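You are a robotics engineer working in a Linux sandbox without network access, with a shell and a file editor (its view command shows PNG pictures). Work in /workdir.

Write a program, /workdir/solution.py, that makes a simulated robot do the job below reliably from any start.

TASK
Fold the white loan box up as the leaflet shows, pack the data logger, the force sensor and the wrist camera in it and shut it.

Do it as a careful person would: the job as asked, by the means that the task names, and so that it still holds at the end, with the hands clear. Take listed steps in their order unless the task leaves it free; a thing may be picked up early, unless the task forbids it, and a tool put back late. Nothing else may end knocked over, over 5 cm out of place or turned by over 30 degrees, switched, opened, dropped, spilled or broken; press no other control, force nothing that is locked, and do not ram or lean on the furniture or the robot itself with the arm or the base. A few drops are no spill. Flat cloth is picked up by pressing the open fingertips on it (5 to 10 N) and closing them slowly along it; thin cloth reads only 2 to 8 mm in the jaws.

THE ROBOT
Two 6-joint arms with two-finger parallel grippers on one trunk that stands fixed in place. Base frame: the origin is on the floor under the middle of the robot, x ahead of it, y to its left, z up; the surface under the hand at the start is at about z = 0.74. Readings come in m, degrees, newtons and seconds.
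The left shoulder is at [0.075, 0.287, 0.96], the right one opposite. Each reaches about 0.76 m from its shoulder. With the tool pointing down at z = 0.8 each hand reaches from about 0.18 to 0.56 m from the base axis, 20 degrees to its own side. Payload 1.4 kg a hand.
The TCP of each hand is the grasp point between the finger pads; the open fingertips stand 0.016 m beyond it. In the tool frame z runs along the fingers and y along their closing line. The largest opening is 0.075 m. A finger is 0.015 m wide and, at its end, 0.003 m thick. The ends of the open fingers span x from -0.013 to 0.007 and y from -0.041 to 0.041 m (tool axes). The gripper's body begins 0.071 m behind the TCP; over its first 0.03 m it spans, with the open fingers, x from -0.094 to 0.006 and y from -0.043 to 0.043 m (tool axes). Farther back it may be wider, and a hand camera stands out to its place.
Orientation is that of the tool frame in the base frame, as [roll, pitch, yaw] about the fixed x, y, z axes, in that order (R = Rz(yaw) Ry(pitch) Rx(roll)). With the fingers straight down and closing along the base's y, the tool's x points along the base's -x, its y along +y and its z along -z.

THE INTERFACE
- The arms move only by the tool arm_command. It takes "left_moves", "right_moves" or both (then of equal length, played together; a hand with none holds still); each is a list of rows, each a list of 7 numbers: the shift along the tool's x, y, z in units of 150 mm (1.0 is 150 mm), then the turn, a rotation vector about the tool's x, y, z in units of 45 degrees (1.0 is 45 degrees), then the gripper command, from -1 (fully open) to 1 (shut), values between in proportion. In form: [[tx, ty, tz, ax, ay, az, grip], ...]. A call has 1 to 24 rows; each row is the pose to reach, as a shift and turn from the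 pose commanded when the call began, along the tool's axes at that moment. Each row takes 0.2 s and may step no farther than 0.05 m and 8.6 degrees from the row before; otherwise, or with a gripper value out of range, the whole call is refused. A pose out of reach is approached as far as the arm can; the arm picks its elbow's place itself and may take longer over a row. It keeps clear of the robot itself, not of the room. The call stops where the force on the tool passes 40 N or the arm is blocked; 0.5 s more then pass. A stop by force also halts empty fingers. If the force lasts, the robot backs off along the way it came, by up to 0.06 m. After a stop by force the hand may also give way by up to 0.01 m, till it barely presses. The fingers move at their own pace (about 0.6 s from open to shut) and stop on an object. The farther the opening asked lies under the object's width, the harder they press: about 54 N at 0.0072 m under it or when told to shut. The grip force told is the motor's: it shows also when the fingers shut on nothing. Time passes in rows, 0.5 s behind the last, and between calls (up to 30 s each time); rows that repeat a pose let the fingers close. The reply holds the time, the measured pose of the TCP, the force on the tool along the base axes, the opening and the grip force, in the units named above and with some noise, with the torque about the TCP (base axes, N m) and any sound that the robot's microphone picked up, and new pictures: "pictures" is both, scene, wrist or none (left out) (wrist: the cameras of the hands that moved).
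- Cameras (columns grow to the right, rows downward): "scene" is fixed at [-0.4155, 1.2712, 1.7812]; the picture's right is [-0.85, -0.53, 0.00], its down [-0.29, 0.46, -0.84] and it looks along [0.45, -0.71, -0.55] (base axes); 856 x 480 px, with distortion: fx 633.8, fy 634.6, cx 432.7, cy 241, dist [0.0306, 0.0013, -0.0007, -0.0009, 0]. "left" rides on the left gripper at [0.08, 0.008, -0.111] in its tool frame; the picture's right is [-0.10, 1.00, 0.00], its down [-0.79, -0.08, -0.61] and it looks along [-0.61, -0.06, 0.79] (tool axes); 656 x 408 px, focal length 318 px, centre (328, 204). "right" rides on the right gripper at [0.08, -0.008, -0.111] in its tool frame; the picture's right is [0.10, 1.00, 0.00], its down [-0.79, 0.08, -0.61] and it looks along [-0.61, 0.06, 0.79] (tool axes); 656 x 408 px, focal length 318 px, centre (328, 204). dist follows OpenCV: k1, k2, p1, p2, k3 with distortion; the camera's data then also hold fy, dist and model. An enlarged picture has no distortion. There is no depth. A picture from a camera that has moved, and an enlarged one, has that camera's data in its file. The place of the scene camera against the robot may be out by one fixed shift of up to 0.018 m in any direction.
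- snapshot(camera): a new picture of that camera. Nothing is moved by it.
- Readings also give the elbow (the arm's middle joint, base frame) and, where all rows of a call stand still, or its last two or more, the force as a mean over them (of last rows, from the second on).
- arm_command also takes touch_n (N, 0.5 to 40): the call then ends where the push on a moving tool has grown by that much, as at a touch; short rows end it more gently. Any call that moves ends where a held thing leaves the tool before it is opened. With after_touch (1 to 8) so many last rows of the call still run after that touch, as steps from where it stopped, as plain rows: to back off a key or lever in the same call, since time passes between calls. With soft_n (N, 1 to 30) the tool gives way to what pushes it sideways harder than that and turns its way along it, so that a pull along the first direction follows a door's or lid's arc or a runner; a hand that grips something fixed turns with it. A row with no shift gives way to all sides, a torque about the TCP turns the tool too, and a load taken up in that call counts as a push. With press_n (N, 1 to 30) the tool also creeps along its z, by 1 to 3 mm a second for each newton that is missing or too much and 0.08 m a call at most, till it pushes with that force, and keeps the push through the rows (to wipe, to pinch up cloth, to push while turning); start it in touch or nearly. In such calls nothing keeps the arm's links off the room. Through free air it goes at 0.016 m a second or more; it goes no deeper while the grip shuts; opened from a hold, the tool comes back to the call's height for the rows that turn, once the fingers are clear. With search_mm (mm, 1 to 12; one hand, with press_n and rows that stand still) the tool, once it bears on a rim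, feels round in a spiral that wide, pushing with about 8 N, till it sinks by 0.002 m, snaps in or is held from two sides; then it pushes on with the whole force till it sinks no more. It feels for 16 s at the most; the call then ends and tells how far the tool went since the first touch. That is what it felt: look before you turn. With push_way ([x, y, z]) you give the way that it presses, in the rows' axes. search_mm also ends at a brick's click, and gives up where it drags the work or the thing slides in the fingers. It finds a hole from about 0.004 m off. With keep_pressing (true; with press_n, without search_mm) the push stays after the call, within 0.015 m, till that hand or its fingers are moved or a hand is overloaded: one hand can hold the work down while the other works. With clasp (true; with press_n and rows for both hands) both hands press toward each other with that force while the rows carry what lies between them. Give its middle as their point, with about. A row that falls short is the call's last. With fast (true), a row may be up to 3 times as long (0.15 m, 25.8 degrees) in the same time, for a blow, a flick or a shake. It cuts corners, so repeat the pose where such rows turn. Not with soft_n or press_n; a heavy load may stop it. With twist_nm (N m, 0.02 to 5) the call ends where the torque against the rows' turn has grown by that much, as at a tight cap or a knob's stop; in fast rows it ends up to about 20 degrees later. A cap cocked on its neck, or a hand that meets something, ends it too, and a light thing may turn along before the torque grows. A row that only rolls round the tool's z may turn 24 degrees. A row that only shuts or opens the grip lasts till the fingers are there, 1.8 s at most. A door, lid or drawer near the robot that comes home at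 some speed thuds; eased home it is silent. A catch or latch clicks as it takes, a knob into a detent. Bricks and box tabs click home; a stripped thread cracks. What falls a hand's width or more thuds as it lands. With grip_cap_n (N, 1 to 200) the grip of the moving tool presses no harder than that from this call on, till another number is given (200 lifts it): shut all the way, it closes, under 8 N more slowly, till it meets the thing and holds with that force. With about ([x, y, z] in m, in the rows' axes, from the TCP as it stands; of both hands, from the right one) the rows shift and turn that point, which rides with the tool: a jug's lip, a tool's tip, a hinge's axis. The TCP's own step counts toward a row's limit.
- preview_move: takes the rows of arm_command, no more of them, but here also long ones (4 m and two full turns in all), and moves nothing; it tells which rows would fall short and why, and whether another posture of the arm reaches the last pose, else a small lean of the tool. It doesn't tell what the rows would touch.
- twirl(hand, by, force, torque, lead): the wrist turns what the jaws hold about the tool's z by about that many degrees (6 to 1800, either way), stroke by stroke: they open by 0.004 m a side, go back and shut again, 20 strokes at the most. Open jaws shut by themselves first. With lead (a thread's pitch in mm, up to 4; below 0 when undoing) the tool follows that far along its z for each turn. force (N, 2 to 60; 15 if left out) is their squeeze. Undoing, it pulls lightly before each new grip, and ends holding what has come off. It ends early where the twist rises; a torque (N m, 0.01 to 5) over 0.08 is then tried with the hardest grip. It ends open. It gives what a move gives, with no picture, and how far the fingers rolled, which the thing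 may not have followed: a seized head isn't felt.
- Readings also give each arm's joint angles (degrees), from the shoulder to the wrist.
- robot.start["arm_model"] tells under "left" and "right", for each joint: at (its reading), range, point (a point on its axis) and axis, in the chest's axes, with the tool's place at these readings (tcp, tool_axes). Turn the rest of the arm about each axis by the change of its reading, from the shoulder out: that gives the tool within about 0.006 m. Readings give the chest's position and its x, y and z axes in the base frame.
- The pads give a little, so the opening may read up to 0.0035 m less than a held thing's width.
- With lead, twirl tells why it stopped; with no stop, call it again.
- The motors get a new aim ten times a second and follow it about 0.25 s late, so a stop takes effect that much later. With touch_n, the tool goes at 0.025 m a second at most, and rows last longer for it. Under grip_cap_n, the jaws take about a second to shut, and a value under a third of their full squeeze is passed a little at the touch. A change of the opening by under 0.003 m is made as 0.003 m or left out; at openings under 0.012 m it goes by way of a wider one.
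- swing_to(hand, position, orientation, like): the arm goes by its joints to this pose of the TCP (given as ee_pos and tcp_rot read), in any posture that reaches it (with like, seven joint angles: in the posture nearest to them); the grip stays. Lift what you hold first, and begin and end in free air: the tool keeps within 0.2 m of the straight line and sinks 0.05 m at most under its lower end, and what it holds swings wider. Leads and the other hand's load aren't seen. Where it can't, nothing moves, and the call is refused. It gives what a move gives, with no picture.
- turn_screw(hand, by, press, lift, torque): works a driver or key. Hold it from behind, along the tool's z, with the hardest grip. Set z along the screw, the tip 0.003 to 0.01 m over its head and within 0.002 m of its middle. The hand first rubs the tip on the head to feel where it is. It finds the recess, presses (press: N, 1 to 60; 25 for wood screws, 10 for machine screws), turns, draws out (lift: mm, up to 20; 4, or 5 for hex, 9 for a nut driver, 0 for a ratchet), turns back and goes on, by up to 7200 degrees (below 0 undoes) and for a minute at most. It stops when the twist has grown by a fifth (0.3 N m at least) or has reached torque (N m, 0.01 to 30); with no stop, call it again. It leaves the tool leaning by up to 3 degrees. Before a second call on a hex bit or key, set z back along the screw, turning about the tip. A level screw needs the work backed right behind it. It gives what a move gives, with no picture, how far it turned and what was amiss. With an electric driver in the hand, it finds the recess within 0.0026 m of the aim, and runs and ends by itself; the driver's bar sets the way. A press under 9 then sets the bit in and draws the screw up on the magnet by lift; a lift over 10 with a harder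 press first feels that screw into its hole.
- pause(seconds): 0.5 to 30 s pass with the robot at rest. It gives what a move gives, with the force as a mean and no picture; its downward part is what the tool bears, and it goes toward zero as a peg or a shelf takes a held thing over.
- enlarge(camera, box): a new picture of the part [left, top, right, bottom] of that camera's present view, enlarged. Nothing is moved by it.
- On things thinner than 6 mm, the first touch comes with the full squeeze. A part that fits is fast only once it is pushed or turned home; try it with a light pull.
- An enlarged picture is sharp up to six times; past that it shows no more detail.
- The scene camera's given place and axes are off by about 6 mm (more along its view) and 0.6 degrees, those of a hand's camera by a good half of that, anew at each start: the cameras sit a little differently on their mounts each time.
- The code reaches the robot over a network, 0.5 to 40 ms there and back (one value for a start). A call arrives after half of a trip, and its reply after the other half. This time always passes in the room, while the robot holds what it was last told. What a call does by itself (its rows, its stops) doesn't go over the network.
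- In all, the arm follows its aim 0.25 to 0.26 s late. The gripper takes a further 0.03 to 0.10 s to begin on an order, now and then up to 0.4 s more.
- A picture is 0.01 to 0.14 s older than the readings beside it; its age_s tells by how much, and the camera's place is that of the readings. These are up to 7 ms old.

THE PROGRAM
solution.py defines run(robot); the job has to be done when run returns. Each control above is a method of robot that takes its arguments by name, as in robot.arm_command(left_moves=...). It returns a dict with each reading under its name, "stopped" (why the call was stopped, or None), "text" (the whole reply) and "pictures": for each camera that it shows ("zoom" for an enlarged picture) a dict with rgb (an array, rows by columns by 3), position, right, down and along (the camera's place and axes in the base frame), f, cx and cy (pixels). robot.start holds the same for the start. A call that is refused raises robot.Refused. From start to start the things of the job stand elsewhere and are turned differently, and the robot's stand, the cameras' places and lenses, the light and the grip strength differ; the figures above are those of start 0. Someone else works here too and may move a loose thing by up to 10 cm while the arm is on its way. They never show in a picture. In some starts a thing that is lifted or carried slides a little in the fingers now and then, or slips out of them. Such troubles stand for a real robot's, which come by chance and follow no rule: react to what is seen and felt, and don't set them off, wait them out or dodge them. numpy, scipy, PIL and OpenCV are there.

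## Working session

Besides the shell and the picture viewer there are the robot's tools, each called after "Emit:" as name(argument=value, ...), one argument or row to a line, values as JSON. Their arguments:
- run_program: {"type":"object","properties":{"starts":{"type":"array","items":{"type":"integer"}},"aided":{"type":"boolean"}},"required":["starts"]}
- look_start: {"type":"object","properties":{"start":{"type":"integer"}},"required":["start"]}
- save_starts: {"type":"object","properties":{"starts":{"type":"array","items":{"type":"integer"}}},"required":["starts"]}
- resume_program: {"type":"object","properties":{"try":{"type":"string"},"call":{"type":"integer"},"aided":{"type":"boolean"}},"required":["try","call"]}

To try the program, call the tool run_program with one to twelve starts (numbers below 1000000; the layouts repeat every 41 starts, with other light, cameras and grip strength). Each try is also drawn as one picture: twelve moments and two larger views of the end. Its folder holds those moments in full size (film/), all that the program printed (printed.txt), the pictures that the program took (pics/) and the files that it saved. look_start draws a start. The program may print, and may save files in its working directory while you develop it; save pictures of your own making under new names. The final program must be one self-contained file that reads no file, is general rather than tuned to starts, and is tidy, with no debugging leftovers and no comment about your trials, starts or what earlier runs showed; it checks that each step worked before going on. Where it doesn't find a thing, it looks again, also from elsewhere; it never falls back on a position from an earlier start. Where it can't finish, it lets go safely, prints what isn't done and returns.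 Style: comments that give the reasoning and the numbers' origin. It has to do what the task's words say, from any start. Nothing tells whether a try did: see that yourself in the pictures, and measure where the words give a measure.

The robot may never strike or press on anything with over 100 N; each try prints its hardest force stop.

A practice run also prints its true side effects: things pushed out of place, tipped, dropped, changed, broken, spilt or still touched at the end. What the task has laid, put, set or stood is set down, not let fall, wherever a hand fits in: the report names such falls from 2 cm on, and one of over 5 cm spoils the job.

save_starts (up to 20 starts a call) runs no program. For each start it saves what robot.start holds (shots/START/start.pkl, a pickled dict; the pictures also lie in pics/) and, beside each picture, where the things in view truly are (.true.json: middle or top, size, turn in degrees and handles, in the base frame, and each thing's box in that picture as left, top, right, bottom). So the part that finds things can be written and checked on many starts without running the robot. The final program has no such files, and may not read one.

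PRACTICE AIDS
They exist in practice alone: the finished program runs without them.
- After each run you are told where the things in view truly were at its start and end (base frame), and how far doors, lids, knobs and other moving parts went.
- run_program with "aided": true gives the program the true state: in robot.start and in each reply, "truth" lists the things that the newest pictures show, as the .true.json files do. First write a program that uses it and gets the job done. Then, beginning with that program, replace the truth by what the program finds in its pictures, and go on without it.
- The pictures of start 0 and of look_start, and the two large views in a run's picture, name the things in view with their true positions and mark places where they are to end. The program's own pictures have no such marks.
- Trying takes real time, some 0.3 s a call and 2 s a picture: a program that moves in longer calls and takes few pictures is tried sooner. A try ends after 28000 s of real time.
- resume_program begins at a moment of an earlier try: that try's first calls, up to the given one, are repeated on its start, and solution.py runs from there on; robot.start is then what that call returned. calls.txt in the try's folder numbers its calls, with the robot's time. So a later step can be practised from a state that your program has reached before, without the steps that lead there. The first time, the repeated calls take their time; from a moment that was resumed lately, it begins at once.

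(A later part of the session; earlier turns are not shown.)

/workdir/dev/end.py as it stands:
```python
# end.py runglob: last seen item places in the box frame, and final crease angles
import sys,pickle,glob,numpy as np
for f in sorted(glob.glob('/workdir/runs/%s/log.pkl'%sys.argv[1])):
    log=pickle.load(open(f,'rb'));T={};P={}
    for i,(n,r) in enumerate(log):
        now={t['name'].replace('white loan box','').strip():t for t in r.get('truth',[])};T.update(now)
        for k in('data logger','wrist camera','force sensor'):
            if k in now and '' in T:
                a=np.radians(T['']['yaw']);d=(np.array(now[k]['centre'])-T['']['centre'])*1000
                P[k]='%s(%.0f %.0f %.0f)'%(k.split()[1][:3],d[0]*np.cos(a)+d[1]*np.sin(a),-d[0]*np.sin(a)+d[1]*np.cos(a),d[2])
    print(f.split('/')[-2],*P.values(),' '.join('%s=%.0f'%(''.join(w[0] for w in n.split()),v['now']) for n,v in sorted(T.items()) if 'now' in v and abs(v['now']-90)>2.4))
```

```bash
cd /workdir && cat src/i_fold.py
```

```text
# ---------------------------------------------------------------- folding

# Card springs back. A crease that is held for some seconds keeps about half of its angle, and only one that
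# is bent to its limit, near 140 degrees, stays at a right angle. So walls, ears and wings are overfolded.
SET_TIME = 7.0
SIDES = {1: "far", -1: "near"}
# The front wall's creases when it has sprung open again, and when it is rolled shut, which squares the sides.
CURLED = dict(front=50, top=50, inner=35)
ROLLED = {"front": 89, "top": 81, "inner": 98, "far side": 89, "near side": 89}
DONE = True  # what a step returns when it sees its work done; till then it is called again


class Folder(Packer):
    """The steps of the leaflet. Places are in the box's frame: u away from the robot, v toward the lid."""

    def usual_x(self):
        """Both hands reach every part of a box that lies here; it may hang over the table's edge a little."""
        return max(min(370, self.leaflet - 140), self.near_edge + 55)

    def overfold(self, outward, angle):
        """Roll the left hand, which grips an upright panel, inward about the panel's crease, and back."""
        arm, axis = self.left, np.cross(outward, Z)
        crease = arm.goal()[0] * (1, 1, 0) + CARD / 2 * Z
        angle = arm.roll(crease, axis, angle, push=-2 * Z)
        self.wait(SET_TIME)
        if arm.opening < 0.8:
            raise Trouble("the card has slipped out of the jaws")
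        arm.roll(crease, axis, -angle, push=0 * Z)

    def start_far_side(self):
        """Flat card gives no hold. So pin the far side, and tip the rest up by its near edge, on a pad's friction."""
        # The hand has to clear the trunk, and its finger to come down squarely on the table or clear of its edge.
        x = max(370, self.usual_x()) + 4 * min(self.setbacks, 3)
        if self.near_edge + 115 < x < self.near_edge + 174:
            x = self.near_edge + 174
        self.slide_box(x, 75, within=6)
        left, right = self.arms
        self.press(right, (112, -55, CARD), stance(270, -8, -35), 16)
        self.play()

        def at_edge(angle, out, up):
            """The outer finger's pad faces the cut edge; it leans only part of the way with the card."""
            lean, (c, s) = turn(Y, min(0.7 * angle - 6, 16)), cs(angle)
            edge = vec(SIDE, 42, up) + (2 * SIDE + WALL + out) * vec(-c, 0, s)
            return edge + lean @ X * OPEN / 2, lean @ stance(90, 0, 20)

        def bear(push):
            left.accept()
            left.to(push=push)
            self.play()

        left.hover(*at_edge(0, 8, 0), OPEN, 60)
        left.to(*at_edge(0, 8, 10))
        self.play()
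        left.to(*at_edge(0, 7, -2), step=4)
        self.play()
        bear(-8 * Z)
        for lift in (-2, 0, 2, 4, 6):  # ease off till the fingertip slides in to the edge
            height = left.tip()[2]
            bear(vec(4.5, 0, lift))
            if lift >= 0 and left.tip()[2] > height + 0.8:
                break
        bear(vec(1.5, 0, -12))  # and down past it again
        bear(vec(4, 0, -6))
        left.accept()
        found = left.tip() - at_edge(0, 0, 0)[0]

        def tip_to(angles, force):
            for angle in angles:
                left.to(*at_edge(angle, -found[0], found[2] + 1), push=turn(Y, angle) @ (force, 0, 0.7), step=40)

        self.folds["far side"] = 20
        tip_to((1, 3, *range(6, 55, 6)), 4.5)
        self.wait(SET_TIME)
        tip_to(range(47, 11, -7), 3.5)
        right.rise(60)  # held flat any longer, the crease would lose its bend again
        self.play()
        left.to(left.goal()[0] - 10 * X, push=0 * Z, step=4)

    def start_near_side(self):
        """The far side is now a handle: with the near side pinned, tip the box about the near crease."""
        left, right = self.arms
        self.slide_box(max(380, self.near_edge + 152), 55, within=8)  # all of that side has to lie on the table
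        self.press(right, (-104, -55, CARD), stance(265, 2, -30), 17)
        self.play()
        left.hover((90, 50), left.leaning(vec(90, 50, 75), stance(90, 0, 40)), 45, 75)
        left.to((90, 50, 32))
        self.grip(left, "far side", (SIDE, 50, 32))
        self.folds["near side"] = 20
        crease = left.goal()[0] * (1, 1, 0) + (-2 * SIDE, 0, CARD / 2)
        tipped = -left.roll(crease, Y, -60, push=-1.5 * Z)
        self.wait(SET_TIME)
        left.roll(crease, Y, tipped - 25, push=0 * Z)
        self.play()
        right.rise(60)
        self.play()
        left.roll(crease, Y, 25)
        self.release(left, 40, 80)

    def raise_side(self, way, angle):
        """Push the edge of a side that stands at `angle` inward with one open finger, then grip and overfold it."""
        left, right = self.arms
        outward, crease, name = way * X, vec(way * SIDE, 50, 0), SIDES[way] + " side"
        under = min(WALL * cs(angle)[1] - CARD, 24)  # how far the fingertip reaches below the edge
        self.press(right, (-25 * way, -50, CARD), stance(230, -3, -32), 18)
        self.play()

        def at_edge(now, out=0):
            (c, s), done = cs(now), (now - angle) / (70 - angle)
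            gap, lean = min(WALL * c + 25 + 2 * out, OPEN), turn(Y, 5 * way * (1 - done))
            edge = crease + (WALL * c + CARD / 2 * s + out) * outward + min(WALL * s - under - 2 * done, 29) * Z
            return edge - lean @ outward * gap / 2, lean @ stance(90, 0, 39 - 4 * way), gap

        left.hover(*at_edge(angle, 8), 75)
        left.to(*at_edge(angle, 8), step=8)
        self.play()
        left.to(*at_edge(angle), push=-4 * outward)
        self.brace(left)
        self.play()
        for now in np.linspace(angle, 70, 4)[1:]:
            left.to(*at_edge(now), step=6)
            self.insist(left, cs(now)[0] * Z - cs(now)[1] * outward, 8)
        self.grip(left, name, crease + min(WALL - under - 2, 32) * Z)
        left.to(push=0 * Z)
        right.rise(30)
        self.play()
        left.accept()
        right.hover((0, -200), stance(230, 0, -25), 0, 80)
        self.play()
        self.folds[name] = 52
        self.overfold(outward, 52)
        self.folds[name] = 82
        self.release(left, 40, 80)

    def fold_side(self, way):
        name = SIDES[way] + " side"
        angle = self.locate(*({name: angle} for angle in (0, 20, 52, 82)))[name]
        if angle > 70:
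            return DONE
        if angle < 35:
            (self.start_far_side if way > 0 else self.start_near_side)()
            if self.locate({name: 0})[name] < 10:
                raise Trouble(f"the {name} has stayed flat")
        x = min(self.box.origin[0], self.leaflet - 178) if way > 0 else self.usual_x() + 5
        return self.raise_side(way, np.clip(self.slide_box(x, 70)[name], 12, 60))

    def fold_ear(self, way, end):
        """Grip the ear and twist it about its upright crease, while the other hand holds the far end down."""
        arm = self.left if end > 0 else self.right
        name, spin = f"{SIDES[way]} {'back' if end > 0 else 'front'} ear", way * end
        if self.locate({name: 0}, {name: 40})[name] > 60:
            return DONE
        self.slide_box(self.usual_x() - 5, 45)
        self.press(self.other(arm), (0, -120 if end > 0 else 160, CARD), stance(180 + 50 * end, 0, -28 * end), 12)
        # Taken at 30 degrees already, the ear leaves the wrist a twist that is within its range.
        crease, azimuth = vec(way * 89, end * 78.3, 0), 90 * end + 30 * spin
        p = crease + vec(*45 * vec(*cs(azimuth)), 35)
        R = stance(180 + wrap(azimuth + 55 * spin, 180) - 55 * spin)
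        arm.hover(p + 6 * way * X, arm.leaning(p + (6 * way, 0, 35), R), 70, 70)
        arm.to(p + 6 * way * X, R)
        self.grip(arm, name, p)
        self.folds[name] = 40
        twist = arm.roll(crease, spin * Z, 119)
        self.wait(2 * SET_TIME)  # an ear that keeps under 85 degrees jams the wall that comes up behind it
        if arm.opening < 0.8:
            raise Trouble(f"the {name} has slipped out of the jaws")
        self.folds[name] = 87
        arm.roll(crease, spin * Z, 62 - twist)
        return self.release(arm, 30, 75)

    def hold_far_side(self):
        self.left.hover((92, 48), stance(90, 0, 30), 45, 80)
        self.left.to((92, 48, 22))
        self.grip(self.left, "far side", (88, 48, 22))

    def leave_far_side(self):
        self.release(self.left, 40, 0)
        self.left.to(self.left.goal()[0] + (0, 30, 60))
        self.rest(self.left)
        self.play()

    def lead(self, place, lean, gap, push=(0, 0)):
        """Queue the right hand, leaning toward -v, so that its upper or leading fingertip comes to (v, z)."""
        self.right.to(vec(0, *(place - gap / 2 * vec(*cs(lean)))), turn(X, lean) @ stance(180, -10), gap,
                      vec(0, *push), step=8)

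    def swing_front(self, angles, gap, force):
        """Turn front wall, top and inner wall as one, by a fingertip 16 mm from their end."""
        for angle in angles:
            c, s = cs(angle)
            self.lead(vec(-END - 88 * c - 4 * s, CARD / 2 + 88 * s - 4 * c), 55 - angle / 18,
                      np.interp(angle, (60, 90), (1, gap)), (force * s, force * c))
        self.brace(self.right)
        self.play()

    def raise_front(self):
        """Lift the box so that a finger fits under its front, and bend that up till it stays half raised."""
        left, right = self.arms
        p, R = left.goal()
        left.to(p + 45 * Z, turn(X, -4) @ R)
        self.play()
        right.hover((0, -215), turn(X, 55) @ stance(180, -10), 1, 50)
        right.to((0, -215, 10))
        right.to((0, -163, 10))
        self.play()
        left.to(p, R, step=8)
        left.to(push=-14 * Z)
        self.play()
        self.folds["front"] = 50
        self.swing_front(range(15, 46, 5), 1, 3)
        self.swing_front(range(50, 96, 5), 1, 3)
        self.wait(SET_TIME)
        self.swing_front(range(85, 29, -5), 1, 0)
        right.to((0, -215, 60))

    def roll_front(self, curled):
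        """One finger rolls the wall over the ears while the other keeps it upright."""
        right = self.right
        right.hover((0, -215), turn(X, 55) @ stance(180, -10), OPEN if curled else 1, 70)
        self.play()
        if curled:  # it has sprung open again: the upper finger passes over it
            self.lead(vec(-100, 90), 55, OPEN)
            self.lead(vec(-42, 97), 55, OPEN, (4, 0))
        else:
            self.swing_front(range(30, 91, 5), 55, 2)
        self.folds.update(CURLED)
        for angle in range(70 if curled else 10, 141, 10):
            (c, s), lean = cs(angle), np.interp(angle, (0, 70, 90, 135, 160), (50, 40, 30, 5, 0))
            place = vec(-END, 50.7) + 6.7 * vec(*cs(90 - angle / 2)) + 30 * vec(s, c) + 2.5 * vec(-c, s)
            # The outer finger closes in only once it is well below the wall's top.
            gap = (place[0] + np.interp(angle, (70, 100), (96, 89))) / cs(lean)[0] if angle >= 70 else 60
            self.lead(place, lean, gap, (max(7 * c, 4), -8 * s))
            if angle % 30 == 0:
                self.brace(right)
                self.insist(right, vec(0, max(c, 0), -s) / norm((max(c, 0), s)), 14)

    def lock_front(self):
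        """Squeeze the rolled wall shut, and get its tabs into their slots."""
        # The tabs jam on the base unless the squeeze comes low down, and the card gives way only slowly.
        right, gap = self.right, 28
        for height in (16, 13, 10, 10):
            right.to((0, gap / 2 - 85.5, height), stance(180, -10), gap, vec(0, 2, -9), step=4)
            self.wait(2)
            if right.tip()[2] > 38:
                raise Trouble("a finger has landed on top of the wall")
            right.to(push=0 * Z)
            self.brace(right)
            self.play()
            right.to((0, -78, height), gap=4)
            self.wait(3)
            if right.opening < 12:
                break
            gap = right.opening + 6
            right.to(gap=gap)
        else:
            raise Trouble("the inner wall does not go down")
        self.folds.update(ROLLED)
        # The squeeze itself holds the inner wall up. So the outer finger lets go, and the inner one wipes it down.
        right.to(push=-6 * Y)
        for force in (5, 7, 9):
            self.brace(right)
            self.play()
            self.lead(vec(-73, height - 2), -6, 22, (-force - 1, -force))
            self.wait(1)
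            if self.clicks >= 2:
                break
        right.to(push=0 * Z)
        self.brace(right)
        self.release(right, OPEN, 75)

    def fold_front(self):
        """Both tabs have to be heard clicking into their slots."""
        folds = self.locate(*(dict(front=angle, top=0, inner=0) for angle in (0, 25, 50)), CURLED,
                            dict(CURLED, inner=10), dict(CURLED, front=20))
        if folds["front"] < 72:
            self.clicks = 0
        elif self.clicks >= 2:
            return DONE
        self.slide_box(self.usual_x(), 60)
        self.hold_far_side()
        curl = folds["top"] + folds["inner"]
        if folds["front"] < 35 and curl < 40:
            self.raise_front()
            return self.leave_far_side()
        self.left.to(push=-14 * Z)
        if folds["front"] < 72:
            self.roll_front(curl > 40)
        else:
            self.right.hover((0, -72), stance(180, -10), 28, 70)
        self.lock_front()
        self.leave_far_side()
        return self.press_front()

    def press_front(self):
        """A push on the wall's top drives its tabs home."""
        self.press(self.right, (0, -76, 52), stance(260, 0, -5), 24)
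        self.play()

    def hold_front(self, lean):
        """Take the box by its double front wall, which reads 8.5 mm in the jaws."""
        self.right.hover((0, -78), stance(180, lean), 40, 75)
        self.right.to((0, -78, 18), step=8)
        self.grip(self.right, "front wall", width=(6, 13))

    def home(self):
        """Where the box is packed and shut, wholly on the table."""
        return spot(max(self.usual_x() + 5, self.near_edge + 110), 20)

    def settle(self, *shapes):
        """Like locate, but a box that has strayed from home is taken back there by its front wall."""
        folds = self.locate(*shapes)
        if norm(self.box.origin - self.home().origin) < 45 and abs(self.box.yaw) < 10:
            return folds
        self.hold_front(0)
        (p, R), self.box = self.right.goal(), self.home()
        self.work_in(self.box)
        self.right.to(p + 4 * Z, R, step=8)
        self.release(self.right, 40, 75)
        return self.locate(*shapes)

    def pinch_up(self, name, place, box_at, tilt, crease, R, lean):
        """The right hand tilts the box till a flat panel points up, into the left hand's jaws. As both come
        down again the panel stays upright, and so is folded. The box ends at `place`; box_at(angle) is its
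        frame on the way, as seen from there."""
        left, right = self.arms
        p, held = right.goal()
        self.box = place
        self.work_in(place)
        outward = vec(*PANELS[name][1], 0) / norm(PANELS[name][1])
        axis = np.cross(Z, outward)
        for angle in np.linspace(6, tilt, int(tilt / 6)):
            right.to(box_at(angle).world(p), box_at(angle).R @ held, step=20)
        jaws = Frame(box_at(tilt).world(crease), turn(axis, lean))
        left.to(jaws.world(55 * Z) + 15 * Z, jaws.R @ R, OPEN, step=35, swing=True)
        self.play()
        # The right wrist sags under the box, as its readings tell, and the lid by some 3 mm more.
        sag = place.local(Frame(*right.pose(right.measured)).world(Frame(p, held).local(crease))) - jaws.origin - 3 * Z
        jaws.origin += sag
        left.to(jaws.world(55 * Z))
        left.to(jaws.world(12 * outward + 18 * Z))
        try:
            self.grip(left, name, jaws.world(18 * Z))
            for part in np.linspace(1, 0, 12)[1:]:
                upright = turn(axis, part * lean)
                right.to(box_at(part * tilt).world(p), box_at(part * tilt).R @ held, step=40)
                left.to(box_at(part * tilt).world(crease) + part ** 2 * sag + 23 * upright @ Z, upright @ R, step=40)
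        except Trouble:  # the box is put down in any case
            self.release(left, OPEN, 200)
            right.to(p, held)
            self.play()
            raise
        left.to(push=-3 * Z)
        self.release(right, 40, 75)
        self.play()
        left.accept()

    def fold_wing(self, way):
        # Leaning away from the robot costs reach, so the two wings differ in how the tilt is shared out.
        hand_lean, lowest, tilt, lean = (8, 90, 55, 0) if way > 0 else (-28, 124, 40, 15)
        name = SIDES[way] + " wing"
        if self.locate({name: 0}, {name: 45})[name] > 68:
            return DONE
        self.hold_front(hand_lean)
        self.pinch_up(name, spot(max(self.usual_x() - 11 + 11 * way, 346), -15 + 25 * way),
                      lambda a: Frame(vec(a / 2, 0, lowest * cs(a)[1] + min(a, 8)), turn(Y, -way * a)),
                      tilt, vec(way * WING, 222, CARD / 2), stance(90, 0, 34), lean)
        self.folds[name] = 45
        self.overfold(way * X, 58)
        self.folds[name] = 86
        # A grip taken in the air may sit so deep that a fingertip blocks the crease: once more, at a known height.
        self.release(self.left, 30, 27)
        self.grip(self.left, name)
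        self.overfold(way * X, 58)
        return self.release(self.left, 40, 80)

    def fold_flap(self):
        """The flap is left to spring back some way: that is what will keep it tight against the front wall."""
        self.locate({"flap": 0})
        if self.folds.get("flap"):
            return DONE
        foot = vec(0, -83, 0)
        self.hold_front(0)
        self.pinch_up("flap", self.home(), lambda a: Frame(foot - turn(X, a) @ foot + min(a, 6) * Z, turn(X, a)),
                      25, vec(-35, 282, CARD / 2), stance(180, -20), 35)
        self.overfold(Y, 15)
        self.folds["flap"] = 56
        return self.release(self.left, 60, 80)

    def behind_lid(self, slope, along):
        """(v, z) on the lid's outside, when it has turned by `slope`. The back wall takes 77 % of that turn."""
        hinge = vec(END, CARD / 2) + WALL * vec(*cs(min(90, 0.77 * slope)))
        return hinge + along * vec(*cs(slope)) + CARD * vec(*cs(slope - 90))

    def push_lid(self, slopes, force=None):
        """Queue the left hand's way: one finger turns the lid, and late on the other keeps the back wall up."""
        for slope in slopes:
            place = self.behind_lid(slope, np.interp(slope, (55, 110), (125, 58)))
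            span = np.interp(slope, (80, 120), (1, OPEN)) * vec(*cs(-58)) if slope <= 120 else vec(85, 36) - place
            gap, lean = min(norm(span), OPEN), np.degrees(np.arctan2(span[1], span[0]))
            self.left.to(vec(0, *(place + gap / 2 * span / norm(span))),
                         turn(X, lean) @ stance(180, np.interp(slope, (20, 120), (-28, -10))), gap,
                         (force or np.interp(slope, (20, 110), (0.5, 3))) * vec(0, *cs(slope + 90)), step=14)

    def lift_lid(self, start):
        """With the front wall held, bring a finger under the lid and raise it till the back wall stands."""
        for slopes in np.array_split(np.arange(start, 126, 5), 3):
            self.push_lid(slopes)
            self.brace(self.left)
            self.play()

    def stand_back_wall(self):
        left, right = self.arms
        if self.settle(dict(back=0, lid=0), dict(back=20, lid=10), dict(back=15, lid=40))["back"] > 30:
            return DONE
        self.hold_front(0)
        p, R = right.goal()
        right.to(p + 5 * Z, turn(X, 8) @ R)  # lifts the lid's end, so that a finger fits under it
        left.to((0, 350, 90), turn(X, -58) @ stance(180, -32), 0, step=35, swing=True)
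        left.to((0, 350, 15))
        left.to((0, 255, 15))
        self.play()
        right.to(p, R)
        right.to(push=-8 * Z)
        self.play()
        self.lift_lid(10)
        self.folds.update(back=45, lid=12)
        self.wait(SET_TIME)
        self.push_lid(range(115, 34, -5), 0.1)
        self.brace(left)
        left.to(left.goal()[0] + 90 * Y, step=25)
        self.play()
        return self.release(right, 40, 75)

    def shut(self):
        left, right = self.arms
        folds = self.settle(*(dict(back=back, lid=lid, flap=60) for back, lid in ((50, 15), (52, 35), (52, 52))))
        if folds["back"] + folds["lid"] > 176:
            return DONE
        self.press_front()
        self.press(right, (0, -68, 51), stance(180, 0, -50), 10)
        left.to((0, 330, 80), turn(X, -58) @ stance(180, -28), 0, step=35, swing=True)
        self.play()
        self.lift_lid(30)
        self.push_lid(range(130, 151, 5))
        self.play()
        right.rise(58)
        right.to((0, -125, 62))
        right.to((0, -125, 125))

        def on_flap(slope, fold, out=2):
            """A point on the flap's outside, 26 mm from its crease."""
            return vec(0, *(vec(END, 50.7) + LID * vec(*cs(slope)) + 26 * vec(*cs(slope + fold))
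                            + out * vec(*cs(slope + fold - 90))))

        right.to(on_flap(148, 53, 20))
        right.to(on_flap(148, 53), step=5)
        self.play()
        # Lid and finger give way, so the flap has to be aimed at 125 degrees to clear the wall at about 105.
        for slope, fold in np.linspace((148, 53), (155, 125), 7):
            right.to(on_flap(slope, fold), push=-4 * vec(0, *cs(slope)), step=5)
        self.play()
        for slope, fold in np.linspace((158, 124), (170, 120), 5):
            right.to(on_flap(slope, fold), step=20)
            self.push_lid([slope])
        self.play()
        if left.tip()[2] > left.goal()[0][2] + 12:
            raise Trouble("the lid is caught on a wall")
        self.push_lid([172], 5)
        self.play()
        right.to(push=0 * Z)
        right.to(right.goal()[0] + (0, -30, 3), step=6)
        self.play()
        self.push_lid([176, 180], 6)
        self.wait(SET_TIME)
        left.to(push=0 * Z)
        left.to(left.goal()[0] + (0, 15, 10))
        left.to(left.goal()[0] + (0, 80, 60), step=25)
        self.folds.update(back=90, lid=90, flap=90)
        return self.wait(3)

    def let_go(self):
        """After trouble: take the strain off, put back what is held, open the jaws and get clear."""
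        self.work_in(WORLD)
        for arm in self.arms:
            self.regain(arm)
        for arm in self.arms:
            try:
                if arm is self.right and arm.gap == 0 and arm.opening > 30 and self.taken_from:
                    arm.hover(*self.taken_from, 0, 75)
                    arm.to(self.taken_from[0], step=5)
                self.release(arm, min(arm.opening + 30, OPEN), 80)
                if abs(arm.goal()[0][1] - 50) < 250:
                    arm.to(arm.goal()[0] + 60 * arm.side * Y, step=20)
                self.play()
            except Trouble as trouble:
                print(f"While letting go: {trouble}")
                arm.lost = True
            if arm.lost:
                self.regain(arm)

    def refine(self):
        self.slide_box(min(self.usual_x(), self.leaflet - 165), 75)
        self.survey(LOW_VIEWS)


def once(action):
    """A step for an action that checks its own result."""
    return lambda: action() or DONE


def steps(job):
    return [("find the box", once(job.find_blank)), ("look over the table", once(job.map_table)),
            ("make room", once(job.clear_room)), ("lay the box straight", once(job.refine)),
            *[("fold the sides", partial(job.fold_side, way)) for way in SIDES],
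            *[("fold the ears", partial(job.fold_ear, way, end)) for end in (-1, 1) for way in SIDES],
            ("roll the front wall", job.fold_front),
            *[("fold the wings", partial(job.fold_wing, way)) for way in (-1, 1)],
            ("fold the flap", job.fold_flap), ("stand the back wall up", job.stand_back_wall),
            ("pack the instruments", once(job.pack)), ("shut the box", job.shut)]


def work(job, todo):
    for arm in job.arms:
        job.regain(arm)
    for index, (what, step) in enumerate(todo):
        job.setbacks = 0
        for _ in range(10):
            try:
                if step():
                    break
            except Trouble as trouble:
                print(f"Could not {what}: {trouble}")
                job.setbacks += 1
                job.let_go()
        else:
            print("Not done: " + ", ".join(dict.fromkeys(what for what, _ in todo[index:])))
            return
    print("The box is folded, packed and shut.")


def run(robot):
    job = Folder(robot)
    work(job, steps(job))
```

```bash
cd /workdir && cat src/a_head.py src/b_arm.py src/c_rig.py
```

```text
"""Fold the loan box, pack the three instruments and shut it.

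Lengths are in mm, angles in degrees (joints in radians) and forces in N.
"World" is the robot's base frame with z counted from the table top.
"""
import re
from functools import partial

import cv2
import numpy as np
from scipy.spatial.transform import Rotation

TABLE = np.array([0.0, 0.0, 740.0])  # the table top in the base frame, from the task
X, Y, Z = np.eye(3)


class Trouble(Exception):
    """A step did not work as planned."""


def vec(*values):
    return np.array(values, float)


def cs(degrees):
    return np.cos(np.radians(degrees)), np.sin(np.radians(degrees))


def norm(v):
    return float(np.linalg.norm(v))


def wrap(degrees, period=360.0):
    return (degrees + period / 2) % period - period / 2


def expm(rotvec):
    return cv2.Rodrigues(np.array(rotvec, float))[0]


def logm(R):
    return Rotation.from_matrix(R).as_rotvec()


def turn(axis, degrees):
    return expm(np.radians(degrees) * axis)


def stance(azimuth, lean_x=0.0, lean_y=0.0):
    """Fingers down, camera side toward `azimuth`, the hand's body leaning along x and y."""
    return expm(np.radians([-lean_y, lean_x, 0])) @ turn(Z, azimuth) @ np.diag([1.0, -1, -1])


class Frame:
    """An origin and axes in the world."""

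    def __init__(self, origin, R):
        self.origin, self.R, self.yaw = origin, R, np.degrees(np.arctan2(R[1, 0], R[0, 0]))

    def world(self, p):
        return np.asarray(p, float) @ self.R.T + self.origin

    def local(self, p):
        return (np.asarray(p, float) - self.origin) @ self.R


def spot(x, y, yaw=0.0):
    """A frame that lies on the table."""
    return Frame(vec(x, y, 0), turn(Z, yaw))


WORLD = spot(0, 0)


# ---------------------------------------------------------------- arms

# Link sizes and joint ranges as robot.start["arm_model"] gives them.
SHOULDER_OUT, UPPER_ARM, FOREARM, ELBOW_RISE, WRIST_LINK = 20.0, 264.0, 245.0, 60.0, 74.0
TIP = vec(44, 0, 182.2)  # the fingertips from the wrist's centre, in tool axes
TIP_PAST_TCP = 16.0
RANGE = np.radians([[-148, -88, 2, -88, 2, -118], [173, 118, 164, 88, 178, 118]])
OPEN = 75.0
# The camera's and the open gripper's outer corners, from the tip. The trunk's shelf fills x and z below SHELF.
HAND_CORNERS = np.array([(x, side * y, z) for x, y, z in ((102, 20, -138), (6, 63, -90), (-94, 63, -90))
                         for side in (-1, 1)])
SHELF = 153.0
# The joints are springs: N mm per radian, from how far they yield to a measured force.
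STIFFNESS = vec(80, 80, 80, 10, 10, 10) * 1000
# Friction stops a joint short of its aim, by this many degrees plus, at shoulder and elbow,
# a share per mm that the wrist overhangs them. Each start refines it (Arm.learn_friction).
FRICTION = vec(0.31, 0.15, 0.25, 0.7, 0.7, 0.6)
FRICTION_PER_MM = vec(0, 0.0029, 0.0021, 0, 0, 0)


class Arm:
    """Kinematics, calibration and queued rows of one arm.

    Poses are those of the point between the fingertips. The left arm is the right one's mirror image.
    """

    def __init__(self, name, shoulder):
        self.name, self.shoulder = name, shoulder
        self.side = 1 if name == "left" else -1
        self.mirror = np.diag([1.0, -self.side, 1])
        self.frame = WORLD  # the frame in which moves are given
        self.friction_scale = np.ones(6)
        self.gap, self.rows = OPEN, []
        self.lost = True  # the motors' aim is unknown at first, and after a stop
        self.calibrate(np.zeros(18))

    def calibrate(self, errors):
        """Joint offsets (6), then shift and tilt of the arm's foot (6) and of its camera (6)."""
        self.errors, self.tilt = errors, expm(errors[9:12])

    def chain(self, q):
        """Nominal tip place and tool axes, and a point on and the direction of each joint's axis."""
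        swing = expm(q[0] * Z)
        fore = swing @ expm((q[1] + q[2] - np.pi / 2) * Y)
        pitch = fore @ expm(q[3] * Y)
        hand = pitch @ expm((np.pi / 2 - q[4]) * Z)
        R = hand @ expm(q[5] * X) @ [[0, 0, 1], [0, 1, 0], [-1, 0, 0]]
        points = np.cumsum([0 * X, SHOULDER_OUT * swing[:, 0],
                            UPPER_ARM * swing @ [np.sin(q[1]), 0, np.cos(q[1])],
                            fore @ [FOREARM, 0, ELBOW_RISE], WRIST_LINK * pitch[:, 0], 0 * X], 0)
        axes = np.array([Z, swing[:, 1], swing[:, 1], swing[:, 1], -pitch[:, 2], hand[:, 0]])
        points, R = points @ self.mirror + self.shoulder, self.mirror @ R @ self.mirror
        return points[5] + R @ TIP, R, points, -self.side * axes @ self.mirror

    def solve(self, p, R):
        """Nominal joint angles for a tip pose, and by how many mm the arm could stretch further."""
        wrist = self.mirror @ (p - R @ TIP - self.shoulder)
        q0 = np.arctan2(wrist[1], wrist[0])
        tool = expm(-q0 * Z) @ self.mirror @ R @ self.mirror
        q4, pitch = np.arccos(np.clip(tool[1, 2], -1, 1)), np.arctan2(-tool[2, 2], tool[0, 2])
        out = np.hypot(*wrist[:2]) - SHOULDER_OUT - WRIST_LINK * np.cos(pitch)
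        up = wrist[2] + WRIST_LINK * np.sin(pitch)
        span, fore = np.hypot(out, up), np.hypot(FOREARM, ELBOW_RISE)
        q1 = np.arctan2(out, up) - np.arccos(
            np.clip((UPPER_ARM ** 2 + span ** 2 - fore ** 2) / (2 * UPPER_ARM * span), -1, 1))
        slope = np.arctan2(UPPER_ARM * np.cos(q1) - up, out - UPPER_ARM * np.sin(q1))
        slope += np.arctan2(ELBOW_RISE, FOREARM)
        x = expm((q4 - np.pi / 2) * Z) @ expm(-pitch * Y) @ tool[:, 0]
        q = vec(q0, q1, slope - q1 + np.pi / 2, pitch - slope, q4, np.arctan2(x[1], -x[2]))
        return q, UPPER_ARM + fore - span

    def pose(self, q):
        """Where the tip truly is when the joints read q."""
        p, R = self.chain(q + self.errors[:6])[:2]
        return self.shoulder + self.tilt @ (p - self.shoulder) + self.errors[6:9], self.tilt @ R

    def joints(self, p, R):
        """The readings that truly put the tip at a world pose, and the room left, in degrees or mm."""
        p = self.shoulder + self.tilt.T @ (p - self.errors[6:9] - self.shoulder)
        q, stretch = self.solve(p, self.tilt.T @ R)
        q = q - self.errors[:6]
        return q, min(stretch, np.degrees(np.minimum(q - RANGE[0], RANGE[1] - q)).min())

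    def read(self, reply):
        """Take the joint angles from the pose readings, which are finer than those of the joints."""
        R = Rotation.from_euler("xyz", reply[self.name + "_tcp_rot"], degrees=True).as_matrix()
        p = 1000 * np.array(reply[self.name + "_ee_pos"]) - TABLE + TIP_PAST_TCP * R[:, 2]
        self.measured = self.solve(p, R)[0]
        self.opening = 1000 * reply[self.name + "_opening"]
        self.force = np.array(reply[self.name + "_contact_force"])

    def tip(self):
        """The measured tip, in the arm's present frame."""
        return self.frame.local(self.pose(self.measured)[0])

    def goal(self):
        """The pose that the queued rows lead to, in the arm's present frame."""
        p, R = self.pose(self.q)
        return self.frame.local(p), self.frame.R.T @ R

    def reaches(self, p, R, inward=60):
        """Whether a pose leaves the joints room, and keeps the arm off the trunk and the hand off its shelf."""
        hand = Frame(self.frame.world(p), self.frame.R @ R)
        q, room = self.joints(hand.origin, hand.R)
        x, _, z = hand.world(HAND_CORNERS).T
        return room > 5 and q[0] < np.radians(inward) and np.all(np.maximum(x, z) > SHELF + 15)

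    def leaning(self, p, R):
        """R, leant toward the shoulder as far as it takes to reach p."""
        axis = np.cross(Z, self.frame.local(self.shoulder) - p)
        stances = [turn(axis / norm(axis), lean) @ R for lean in range(0, 61, 3)]
        return next((leant for leant in stances if self.reaches(p, leant, 70)), R)

    def restart(self, aim):
        """Drop what is queued and plan on from the motors' present aim."""
        self.q = self.aim = self.sent = aim
        self.slack, self.push, self.rows = np.zeros(6), np.zeros(3), []

    def accept(self):
        """Plan on from where the tip has got to, such as a surface that it has met."""
        self.q, self.slack = self.measured, np.zeros(6)

    def give(self, way):
        """By how many mm the tip yields to each newton along a direction."""
        p, _, points, axes = self.chain(self.q)
        return np.sum((np.cross(axes, p - points) @ self.frame.R @ way) ** 2 / STIFFNESS) / norm(way) ** 2

    def friction(self, q):
        points = self.chain(q)[2]
        overhang = np.linalg.norm((points[5] - points)[:, :2], axis=1)
        return np.radians(FRICTION + FRICTION_PER_MM * overhang) * self.friction_scale

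    def learn_friction(self):
        """After a free move, joints that were dragged to the end show how far they trail."""
        expected = self.friction(self.q)
        ratio = (self.sent - self.measured) * np.sign(self.slack) / expected
        dragged = np.abs(self.slack) > 0.99 * expected
        self.friction_scale[dragged] *= np.clip(ratio[dragged], 0.5, 2) ** 0.25

    def queue(self, q, gap, push):
        """Aim past q by what friction holds back and by what makes the tip push as asked."""
        _, _, points, axes = chain = self.chain(q)
        limit = self.friction(q)
        # The lead swings over eight times as fast as the joint turns back, so it stalls little.
        self.slack = np.clip(self.slack + 8 * (q - self.q), -limit, limit)
        aim = np.clip(q + self.slack + np.cross(axes, chain[0] - points) @ push / STIFFNESS, *RANGE)
        self.rows += self.bridge(self.aim, aim, gap, q)
        self.q, self.aim, self.gap, self.push = q, aim, gap, push

    def bridge(self, start, aim, *rest):
        """Rows from one aim to the next, each within arm_command's 50 mm and 8.6 degrees."""
        (p0, R0), (p1, R1) = self.chain(start)[:2], self.chain(aim)[:2]
        count = int(max(norm(p1 - p0) / 45, np.degrees(norm(logm(R1 @ R0.T))) / 8.2)) + 1
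        return [(start + (aim - start) * (i + 1) / count, *rest) for i in range(count)]

    def resume(self, rows):
        """A stop has put the motors' aim to about where the arm is: go on from there with these rows."""
        self.sent, rows = self.measured, rows or [(self.aim, self.gap, self.q)]
        self.rows = self.bridge(self.sent, *rows[0]) + rows[1:]

    def to(self, p=None, R=None, gap=None, push=None, step=12.0, swing=False):
        """Queue a move of `step` mm a row: straight, or joint by joint. What is left out stays."""
        (p0, R0), q0, gap0, push0 = self.pose(self.q), self.q, self.gap, self.push
        p = p0 if p is None else self.frame.world(p)
        R = R0 if R is None else self.frame.R @ R
        gap = gap0 if gap is None else gap
        push = push0 if push is None else self.frame.R @ push
        spin = logm(R @ R0.T)
        count = int(max(norm(p - p0) / step, np.degrees(norm(spin)) / 7, norm(push - push0) / 4)) + 1
        for t in np.arange(1, count + 1) / count:
            q, room = self.joints(p, R) if swing else self.joints(p0 + (p - p0) * t, expm(spin * t) @ R0)
            if room < -5:
                raise Trouble(f"the {self.name} hand cannot reach {p.round()}")
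            if swing:  # the tip would dip on the way when the hand swings through upright
                between, axes = self.pose(q0 + (q - q0) * t)
                q = self.joints(between + max(p0[2] + (p[2] - p0[2]) * t - between[2], 0) * Z, axes)[0]
            self.queue(q, gap0 + (gap - gap0) * t, push0 + (push - push0) * t)

    def rise(self, height):
        """Queue: stop pushing, then go straight up to at least this height."""
        self.to(push=0 * Z)
        self.to(np.maximum(self.goal()[0], (-np.inf, -np.inf, height)), step=20)

    def hover(self, p, R, gap, height):
        """Queue a way over everything lower than `height`, to above p."""
        self.rise(height)
        self.to((p[0], p[1], height), R, gap, step=35, swing=True)

    def roll(self, hinge, axis, angle, push=None):
        """Queue a turn of the whole hand about an axis through `hinge`; returns how far the joints let it go."""
        (p, R), done = self.goal(), 0.0
        for part in np.linspace(0, angle, int(abs(angle) / 4) + 2)[1:]:
            place, axes = hinge + turn(axis, part) @ (p - hinge), turn(axis, part) @ R
            if self.joints(self.frame.world(place), self.frame.R @ axes)[1] < 1.2:
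                break
            self.to(place, axes, push=push, step=20)
            done = part
        return done

    def take_rows(self, count):
        """The next rows as arm_command wants them; an arm that has run out holds still."""
        rows = self.rows[:count]
        rows, self.rows = rows + rows[-1:] * (count - len(rows)), self.rows[count:]
        p0, R0 = self.chain(self.sent)[:2]
        moves = []
        for self.sent, gap, _ in rows:
            p, R = self.chain(self.sent)[:2]
            shift = R0.T @ (p - p0 - TIP_PAST_TCP * (R[:, 2] - R0[:, 2]))
            moves.append(np.r_[shift / 150, np.degrees(logm(R0.T @ R)) / 45,
                               np.clip(1 - 2 * gap / OPEN, -1, 1)].tolist())
        return moves


class Rig:
    """Both arms, and the calls that move them."""

    def __init__(self, robot):
        self.robot, self.clicks, self.setbacks = robot, 0, 0
        self.left, self.right = self.arms = [Arm(name, self.shoulder(name)) for name in ("left", "right")]
        self.note(robot.start)

    def shoulder(self, name):
        points = self.robot.start["arm_model"][name]["point"]
        return 1000 * (vec(*points[0][:2], points[1][2]) + self.robot.start["chest position"]) - TABLE

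    def note(self, reply):
        for arm in self.arms:
            arm.read(reply)
        self.reply = reply
        self.clicks += str(reply.get("heard")).count("click")

    def other(self, arm):
        return self.right if arm is self.left else self.left

    def regain(self, arm):
        """Make the motors' aim known, by naming one a little above the present pose."""
        position = np.array(self.reply[arm.name + "_ee_pos"]) + 0.008 * Z
        orientation = list(self.reply[arm.name + "_tcp_rot"])
        p, R = arm.chain(arm.measured)[:2]
        try:
            self.note(self.robot.swing_to(hand=arm.name, position=position.tolist(), orientation=orientation))
            arm.lost = bool(self.reply["stopped"])
        except self.robot.Refused:
            arm.lost = True
        arm.restart(arm.measured if arm.lost else arm.solve(p + 8 * Z, R)[0])

    def play(self, **options):
        """Run what both arms have queued, side by side."""
        while any(arm.rows for arm in self.arms):
            moving = [arm for arm in self.arms if arm.rows]
            count = min(24, max(len(arm.rows) for arm in moving))
            queued = {arm: arm.rows for arm in self.arms}
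            moves = {arm.name + "_moves": arm.take_rows(count) for arm in moving}
            try:
                self.note(self.robot.arm_command(**moves, **options))
                amiss = self.reply["stopped"] or "out of reach" in self.reply["text"] and "a move fell short"
            except self.robot.Refused as refusal:
                amiss = f"a move was refused ({refusal})"
            if amiss:
                self.left.lost = self.right.lost = True
                # Card that slides through half-open jaws counts as a slip, too. That is no reason to stop.
                slip = re.search(r"row (\d+) \((left|right) hand\): the held thing left", amiss)
                if not slip or getattr(self, slip[2]).gap == 0:
                    raise Trouble(amiss)
                for arm, rows in queued.items():
                    arm.resume(rows[int(slip[1]):])

    def wait(self, seconds):
        self.play()
        self.note(self.robot.pause(seconds=seconds))
        if self.reply["stopped"]:
            self.left.lost = self.right.lost = True
            raise Trouble(self.reply["stopped"])

    def press(self, arm, p, R, force):
        """Queue holding something down with the shut fingertips; they land at 20 mm a second."""
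        p = vec(*p)
        R = arm.leaning(p + 50 * Z, R)
        arm.hover(p, R, 0, max(p[2] + 30, 65))
        arm.to(p + 12 * Z, step=20)
        arm.to(p - Z, step=4)
        arm.to(push=-force * Z)

    def grip(self, arm, what, p=None, width=(0.8, 4.5), **options):
        """Shut the jaws, on the way to p, and check what they hold. One layer of card reads 2 mm."""
        self.play()
        arm.to(p, gap=0)
        self.play(**options)
        opening = np.inf
        while arm.opening < opening - 0.5:  # the gripper can start late
            opening = arm.opening
            self.wait(0.5)
        arm.accept()
        if not width[0] < arm.opening < width[1]:
            raise Trouble(f"the {what} is not in the jaws, which read {arm.opening:.1f} mm")

    def release(self, arm, gap, height):
        """Stop pushing first: a loaded tip that is let go snaps onto the table. The way up is left queued."""
        if norm(arm.push):
            arm.to(push=0 * Z)
        self.play()
        arm.to(gap=gap)
        self.play(grip_cap_n=200)
        arm.rise(height)

    def brace(self, arm):
        """Queue the holding hand to push against what `arm` does to the work; the table's friction helps."""
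        holder = self.other(arm)
        holder.to(push=holder.frame.R.T @ vec(*-0.7 * arm.push[:2], holder.push[2]))

    def insist(self, arm, way, limit):
        """Push harder along `way`, up to `limit`, till the tip lags its plan by under 4 mm."""
        for _ in range(3):
            self.play()
            lag, push = (arm.goal()[0] - arm.tip()) @ way, arm.frame.R.T @ arm.push
            if lag < 4 or push @ way > limit - 0.1:
                break
            arm.to(push=push + way * min(lag / arm.give(way), limit - push @ way))
            self.brace(arm)
        self.play()
```

```bash
cd /workdir && python3 dev/end.py '073_*'; ls runs/073_start148; cat runs/073_start148/printed.txt | tail -30; cat dev/tr.sh; cat dev/ang.py
```

```text
073_start134 log(-32 28 12) cam(-36 -32 12) sen(37 -7 12) bw=88 iw=94 l=94 lf=86 wt=85
073_start141 log(-37 28 12) cam(-39 -29 12) sen(34 -6 12) bw=88 l=94 lf=86 wt=87
073_start143 log(-35 30 12) cam(-37 -30 12) sen(36 -7 12) bw=87 iw=94 l=93 lf=87 wt=86
073_start146 log(-38 28 12) cam(-44 -30 12) sen(31 -7 12) bw=88 iw=93 l=94 lf=86 wt=86
073_start147 log(-36 30 12) cam(-38 -30 12) sen(32 -7 12) bw=88 iw=93 l=94 lf=85 rlw=88 wt=86
073_start148 log(-39 28 12) cam(-42 -29 12) sen(31 -5 12) bw=74 l=58 lf=20 rlw=86
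073_start149 log(-42 29 12) cam(-45 -31 12) sen(29 -8 12) bw=87 iw=94 l=93 lf=87 rlw=87 wt=85
073_start150 log(-38 29 12) cam(-40 -33 12) sen(37 -9 12) bw=88 iw=94 l=95 lf=85 rlw=87 wt=85
073_start154 log(-33 28 12) cam(-33 -30 12) sen(36 -5 12) bw=87 iw=93 l=93 lf=87 wt=86
calls.txt
film
film.png
log.pkl
pics
printed.txt
solution.py
trace.txt
Could not shut the box: the lid is caught on a wall
Could not shut the box: the lid is caught on a wall
Could not shut the box: the lid is caught on a wall
Could not shut the box: the lid is caught on a wall
Could not shut the box: the lid is caught on a wall
Could not shut the box: a move fell short
Could not shut the box: the lid is caught on a wall
Could not shut the box: a move fell short
Could not shut the box: the lid is caught on a wall
Not done: shut the box
# tr.sh run pattern count [skip-regex]
f=/workdir/runs/$1/trace.txt; n=$(grep -n -- "$2" $f | head -1 | cut -d: -f1); tail -n +$n $f | head -$3 | grep -v -- "${4:-zzzz}" | sed 's/ t[0-9]* [a-z_]*\// /' | cut -c1-${W:-200}
# ang.py run first last keys...
import sys,pickle
log=pickle.load(open('/workdir/runs/%s/log.pkl'%sys.argv[1],'rb'));T={};off=log[0][1].get('offset',0)
for i,(n,r) in enumerate(log):
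    T.update({t['name'].replace('white loan box','').strip():t for t in r.get('truth',[])})
    g={''.join(w[0] for w in n.split()):v['now'] for n,v in T.items() if 'now' in v}
    seen={''.join(w[0] for w in t['name'].replace('white loan box','').split()) for t in r.get('truth',[])}
    if int(sys.argv[2])<=i+off<=int(sys.argv[3]) and 'clock' in r: print(i+off,r['where'][-1],*['%s=%.0f%s'%(k,g[k],'' if k in seen else '?') for k in sys.argv[4:]])
```

```bash
cd /workdir; grep -n "fold_flap" runs/073_start148/trace.txt | cut -c1-260 | head -40; echo; grep -n "fold_flap" runs/073_start147/trace.txt | cut -c1-260 | head -40
```

```text
366:427 t815 fold_flap/pinch_up l[-36 280 219] e[-1 2 -3] F[-2 -1 -1] o74.9 r[-1 -90 21] e[0 -4 -2] F[2 1 -1] o8.6 |[3 -11 37] -1/24
371:433 t824 fold_flap/pinch_up r[3 -79 76] e[4 0 1] F[0 -1 -1] o39.5 |[1 -2 2] 0/0
372:434 t825 fold_flap/overfold l[-39 270 19] e[0 -4 -1] F[-2 0 2] o2.1 |[0 -6 2] 0/0 lf=102
373:435 t833 fold_flap/overfold |[0 -6 2] 0/0
374:436 t834 fold_flap/release l[-39 280 21] e[1 2 0] F[1 0 0] o2.1 |[1 -2 2] 0/0 lf=88
375:437 t835 fold_flap/release l[-39 278 21] e[1 0 0] F[1 0 0] o60.1 |[1 -5 2] 0/0 lf=59

355:412 t790 fold_flap/pinch_up l[-36 281 218] e[-1 2 -4] F[-2 -2 0] o75.0 r[0 -88 18] e[1 -4 -3] F[2 0 -1] o8.6 |[-12 -4 36] 1/24
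360:418 t800 fold_flap/pinch_up r[1 -80 72] e[1 -2 -3] F[0 1 -2] o39.7 |[-14 4 2] 2/0
361:419 t801 fold_flap/overfold l[-37 272 20] e[0 -4 0] F[-1 1 3] o2.1 |[-16 1 2] 1/0 lf=102
362:420 t809 fold_flap/overfold |[-16 1 2] 1/0
363:421 t810 fold_flap/release l[-36 281 21] e[2 1 0] F[1 0 -1] o2.1 |[-12 5 2] 2/0 lf=89
364:422 t811 fold_flap/release l[-36 280 20] e[2 -1 0] F[1 0 -1] o59.8 |[-12 2 2] 2/0 lf=59
```

```bash
cd /workdir && cat dev/rec.py; cat dev/mk.py
```

```text
# ---- development only: recorder
import pickle,traceback,builtins
np.set_printoptions(precision=1,suppress=True,linewidth=200)
class Rec:
    def __init__(s,robot): s.r=robot;s.start=robot.start;s.Refused=robot.Refused;s.log=[];s.T={};s.job=None;s.old={};s.f=open('trace.txt','w');s.add('start',robot.start,True)
    def add(s,n,r,keep=False):
        s.T.update({t['name'].replace('white loan box','').strip():t for t in r.get('truth',[])})
        j=s.job;st=[f for f in traceback.extract_stack() if 'solution' in f.filename and f.name not in('run','f','add','play','wait','<module>','<genexpr>','<listcomp>')]
        s.log.append((n,dict(r,where=[f.name for f in st],state=j and state(j),pictures={c:{k:v for k,v in p.items() if keep or k!='rgb'} for c,p in (r.get('pictures') or {}).items()})))
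        if not j or 'clock' not in r or n=='pause' and st[-1].name in('view','grip'): return
        t='%d t%.0f %s'%(len(s.log)-1+CALL,r['clock'],'/'.join(f.name for f in st[-2:]))
        for a in j.arms:
            if a.name+'_moves' in s.k and st[-1].name!='view':
                a.read(r);t+=' %s%s e%s F%s o%.1f'%(a.name[0],a.tip().round(),(a.tip()-a.goal()[0]).round() if not a.rows else '',(a.force@a.frame.R).round(),a.opening)
        if '' in s.T and j.box:
            b=s.T[''];t+=' |%s %.0f/%.0f '%(j.box.local(np.array(b['centre'])*1000-TABLE).round(),b['yaw']-j.box.yaw,b['tilt'])
        now={''.join(w[0] for w in n.split()):round(v['now']) for n,v in s.T.items() if 'now' in v}
        ch={k:v for k,v in now.items() if abs(v-s.old.get(k,0))>1};s.old.update(ch);t+=' '.join('%s=%d'%kv for kv in sorted(ch.items()))
        if r.get('heard'):t+=' HEARD '+str(r['heard'])
        if r['stopped'] or 'out of reach' in r['text']:t+=' STOP '+str(r['stopped'])+str([l for l in r['text'].split('\n') if 'reach' in l])
        print(' '.join(t.replace('. ',' ').replace('.]',']').replace('-0 ','0 ').replace('-0]','0]').split()).replace('[ ','['),file=s.f,flush=True)
    def __getattr__(s,n):
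        def f(**k): s.k=k;r=getattr(s.r,n)(**k);s.add(n,r);return r
        return f
    def save(s): pickle.dump(s.log,open('log.pkl','wb'))
def state(j):
    xy=lambda f:f and [float(v) for v in(*f.origin[:2],f.yaw)]
    return dict(box=xy(j.box),items={n:xy(f) for n,f in j.items.items()},arms=[(a.errors.tolist(),a.friction_scale.tolist()) for a in j.arms],
                plain=dict(folds={k:float(v) for k,v in j.folds.items()},unpacked=list(j.unpacked),clicks=j.clicks,**{k:getattr(j,k) and int(getattr(j,k)) for k in('near_edge','right_edge','leaflet')}))
def run(robot):
    global print,CALL
    STATE,CALL=STATES[min(STATES,key=lambda c:abs(c-robot.start['clock']))] if robot.start['clock']>5 else (None,0);robot.start['offset']=CALL
    if STATE: robot.start['pictures']={c:robot.snapshot(camera=c)['pictures'][c] for c in('left','right')}
    robot=Rec(robot);job=robot.job=Folder(robot)
    def print(*a,**k):
        builtins.print(*a,**k)
        if not k:builtins.print('#####',*a,file=robot.f)
    init=Fit.__init__
    def fit(s,views,*a,**k):
        init(s,views,*a,**k)
        if s.given or len(views)>1:print('   fit',s.hits,s.against,*['%s:%d'%(n,v) for n,v in s.given.items() if job.folds.get(n)!=v],s.frame.origin.round(),'%.0f'%s.frame.yaw,*['%s=%.0f'%(''.join(w[0] for w in n.split()) if ' ' in n else n,v) for n,v in s.folds.items() if abs(v-s.given.get(n,0))>2],file=robot.f)
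    Fit.__init__=fit
    if STATE:
        job.box=spot(*STATE['box']);job.items={n:spot(*v) for n,v in STATE['items'].items()};job.__dict__.update(STATE['plain']);job.views=[]
        for a,(e,f) in zip(job.arms,STATE['arms']):a.calibrate(np.array(e));a.friction_scale=np.array(f);a.gap=a.opening
    try: work(job,steps(job)[FIRST*bool(STATE):LAST])
    finally: robot.save()
# mk.py [first last [runglob pattern]] -> dev build of solution.py; pattern: resume just before the first call made in that function
import sys,glob,pickle
a=sys.argv[1:]+['0','99'][len(sys.argv)-1:];st={}
for d in sorted(glob.glob('/workdir/runs/'+a[2])) if len(a)>2 else ():
    log=pickle.load(open(d+'/log.pkl','rb'));off=log[0][1].get('offset',0)
    i=int(a[3])-off if a[3].isdigit() else next((i-1 for i,(n,r) in enumerate(log) if a[3] in r['where']),None)
    if i is None: continue
    state=log[min(i+1,len(log)-1)][1]['state']
    while 'clock' not in log[i][1]: i-=1
    st[log[i][1]['clock']]=(state,i+off+2);print(d.split('/')[-1],i+off)
open('/workdir/solution.py','w').write(''.join(open(f).read() for f in sorted(glob.glob('/workdir/src/*.py')))+'\nFIRST,LAST,STATES=%s,%s,%r\n'%(a[0],a[1],st)+open('/workdir/dev/rec.py').read())
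```

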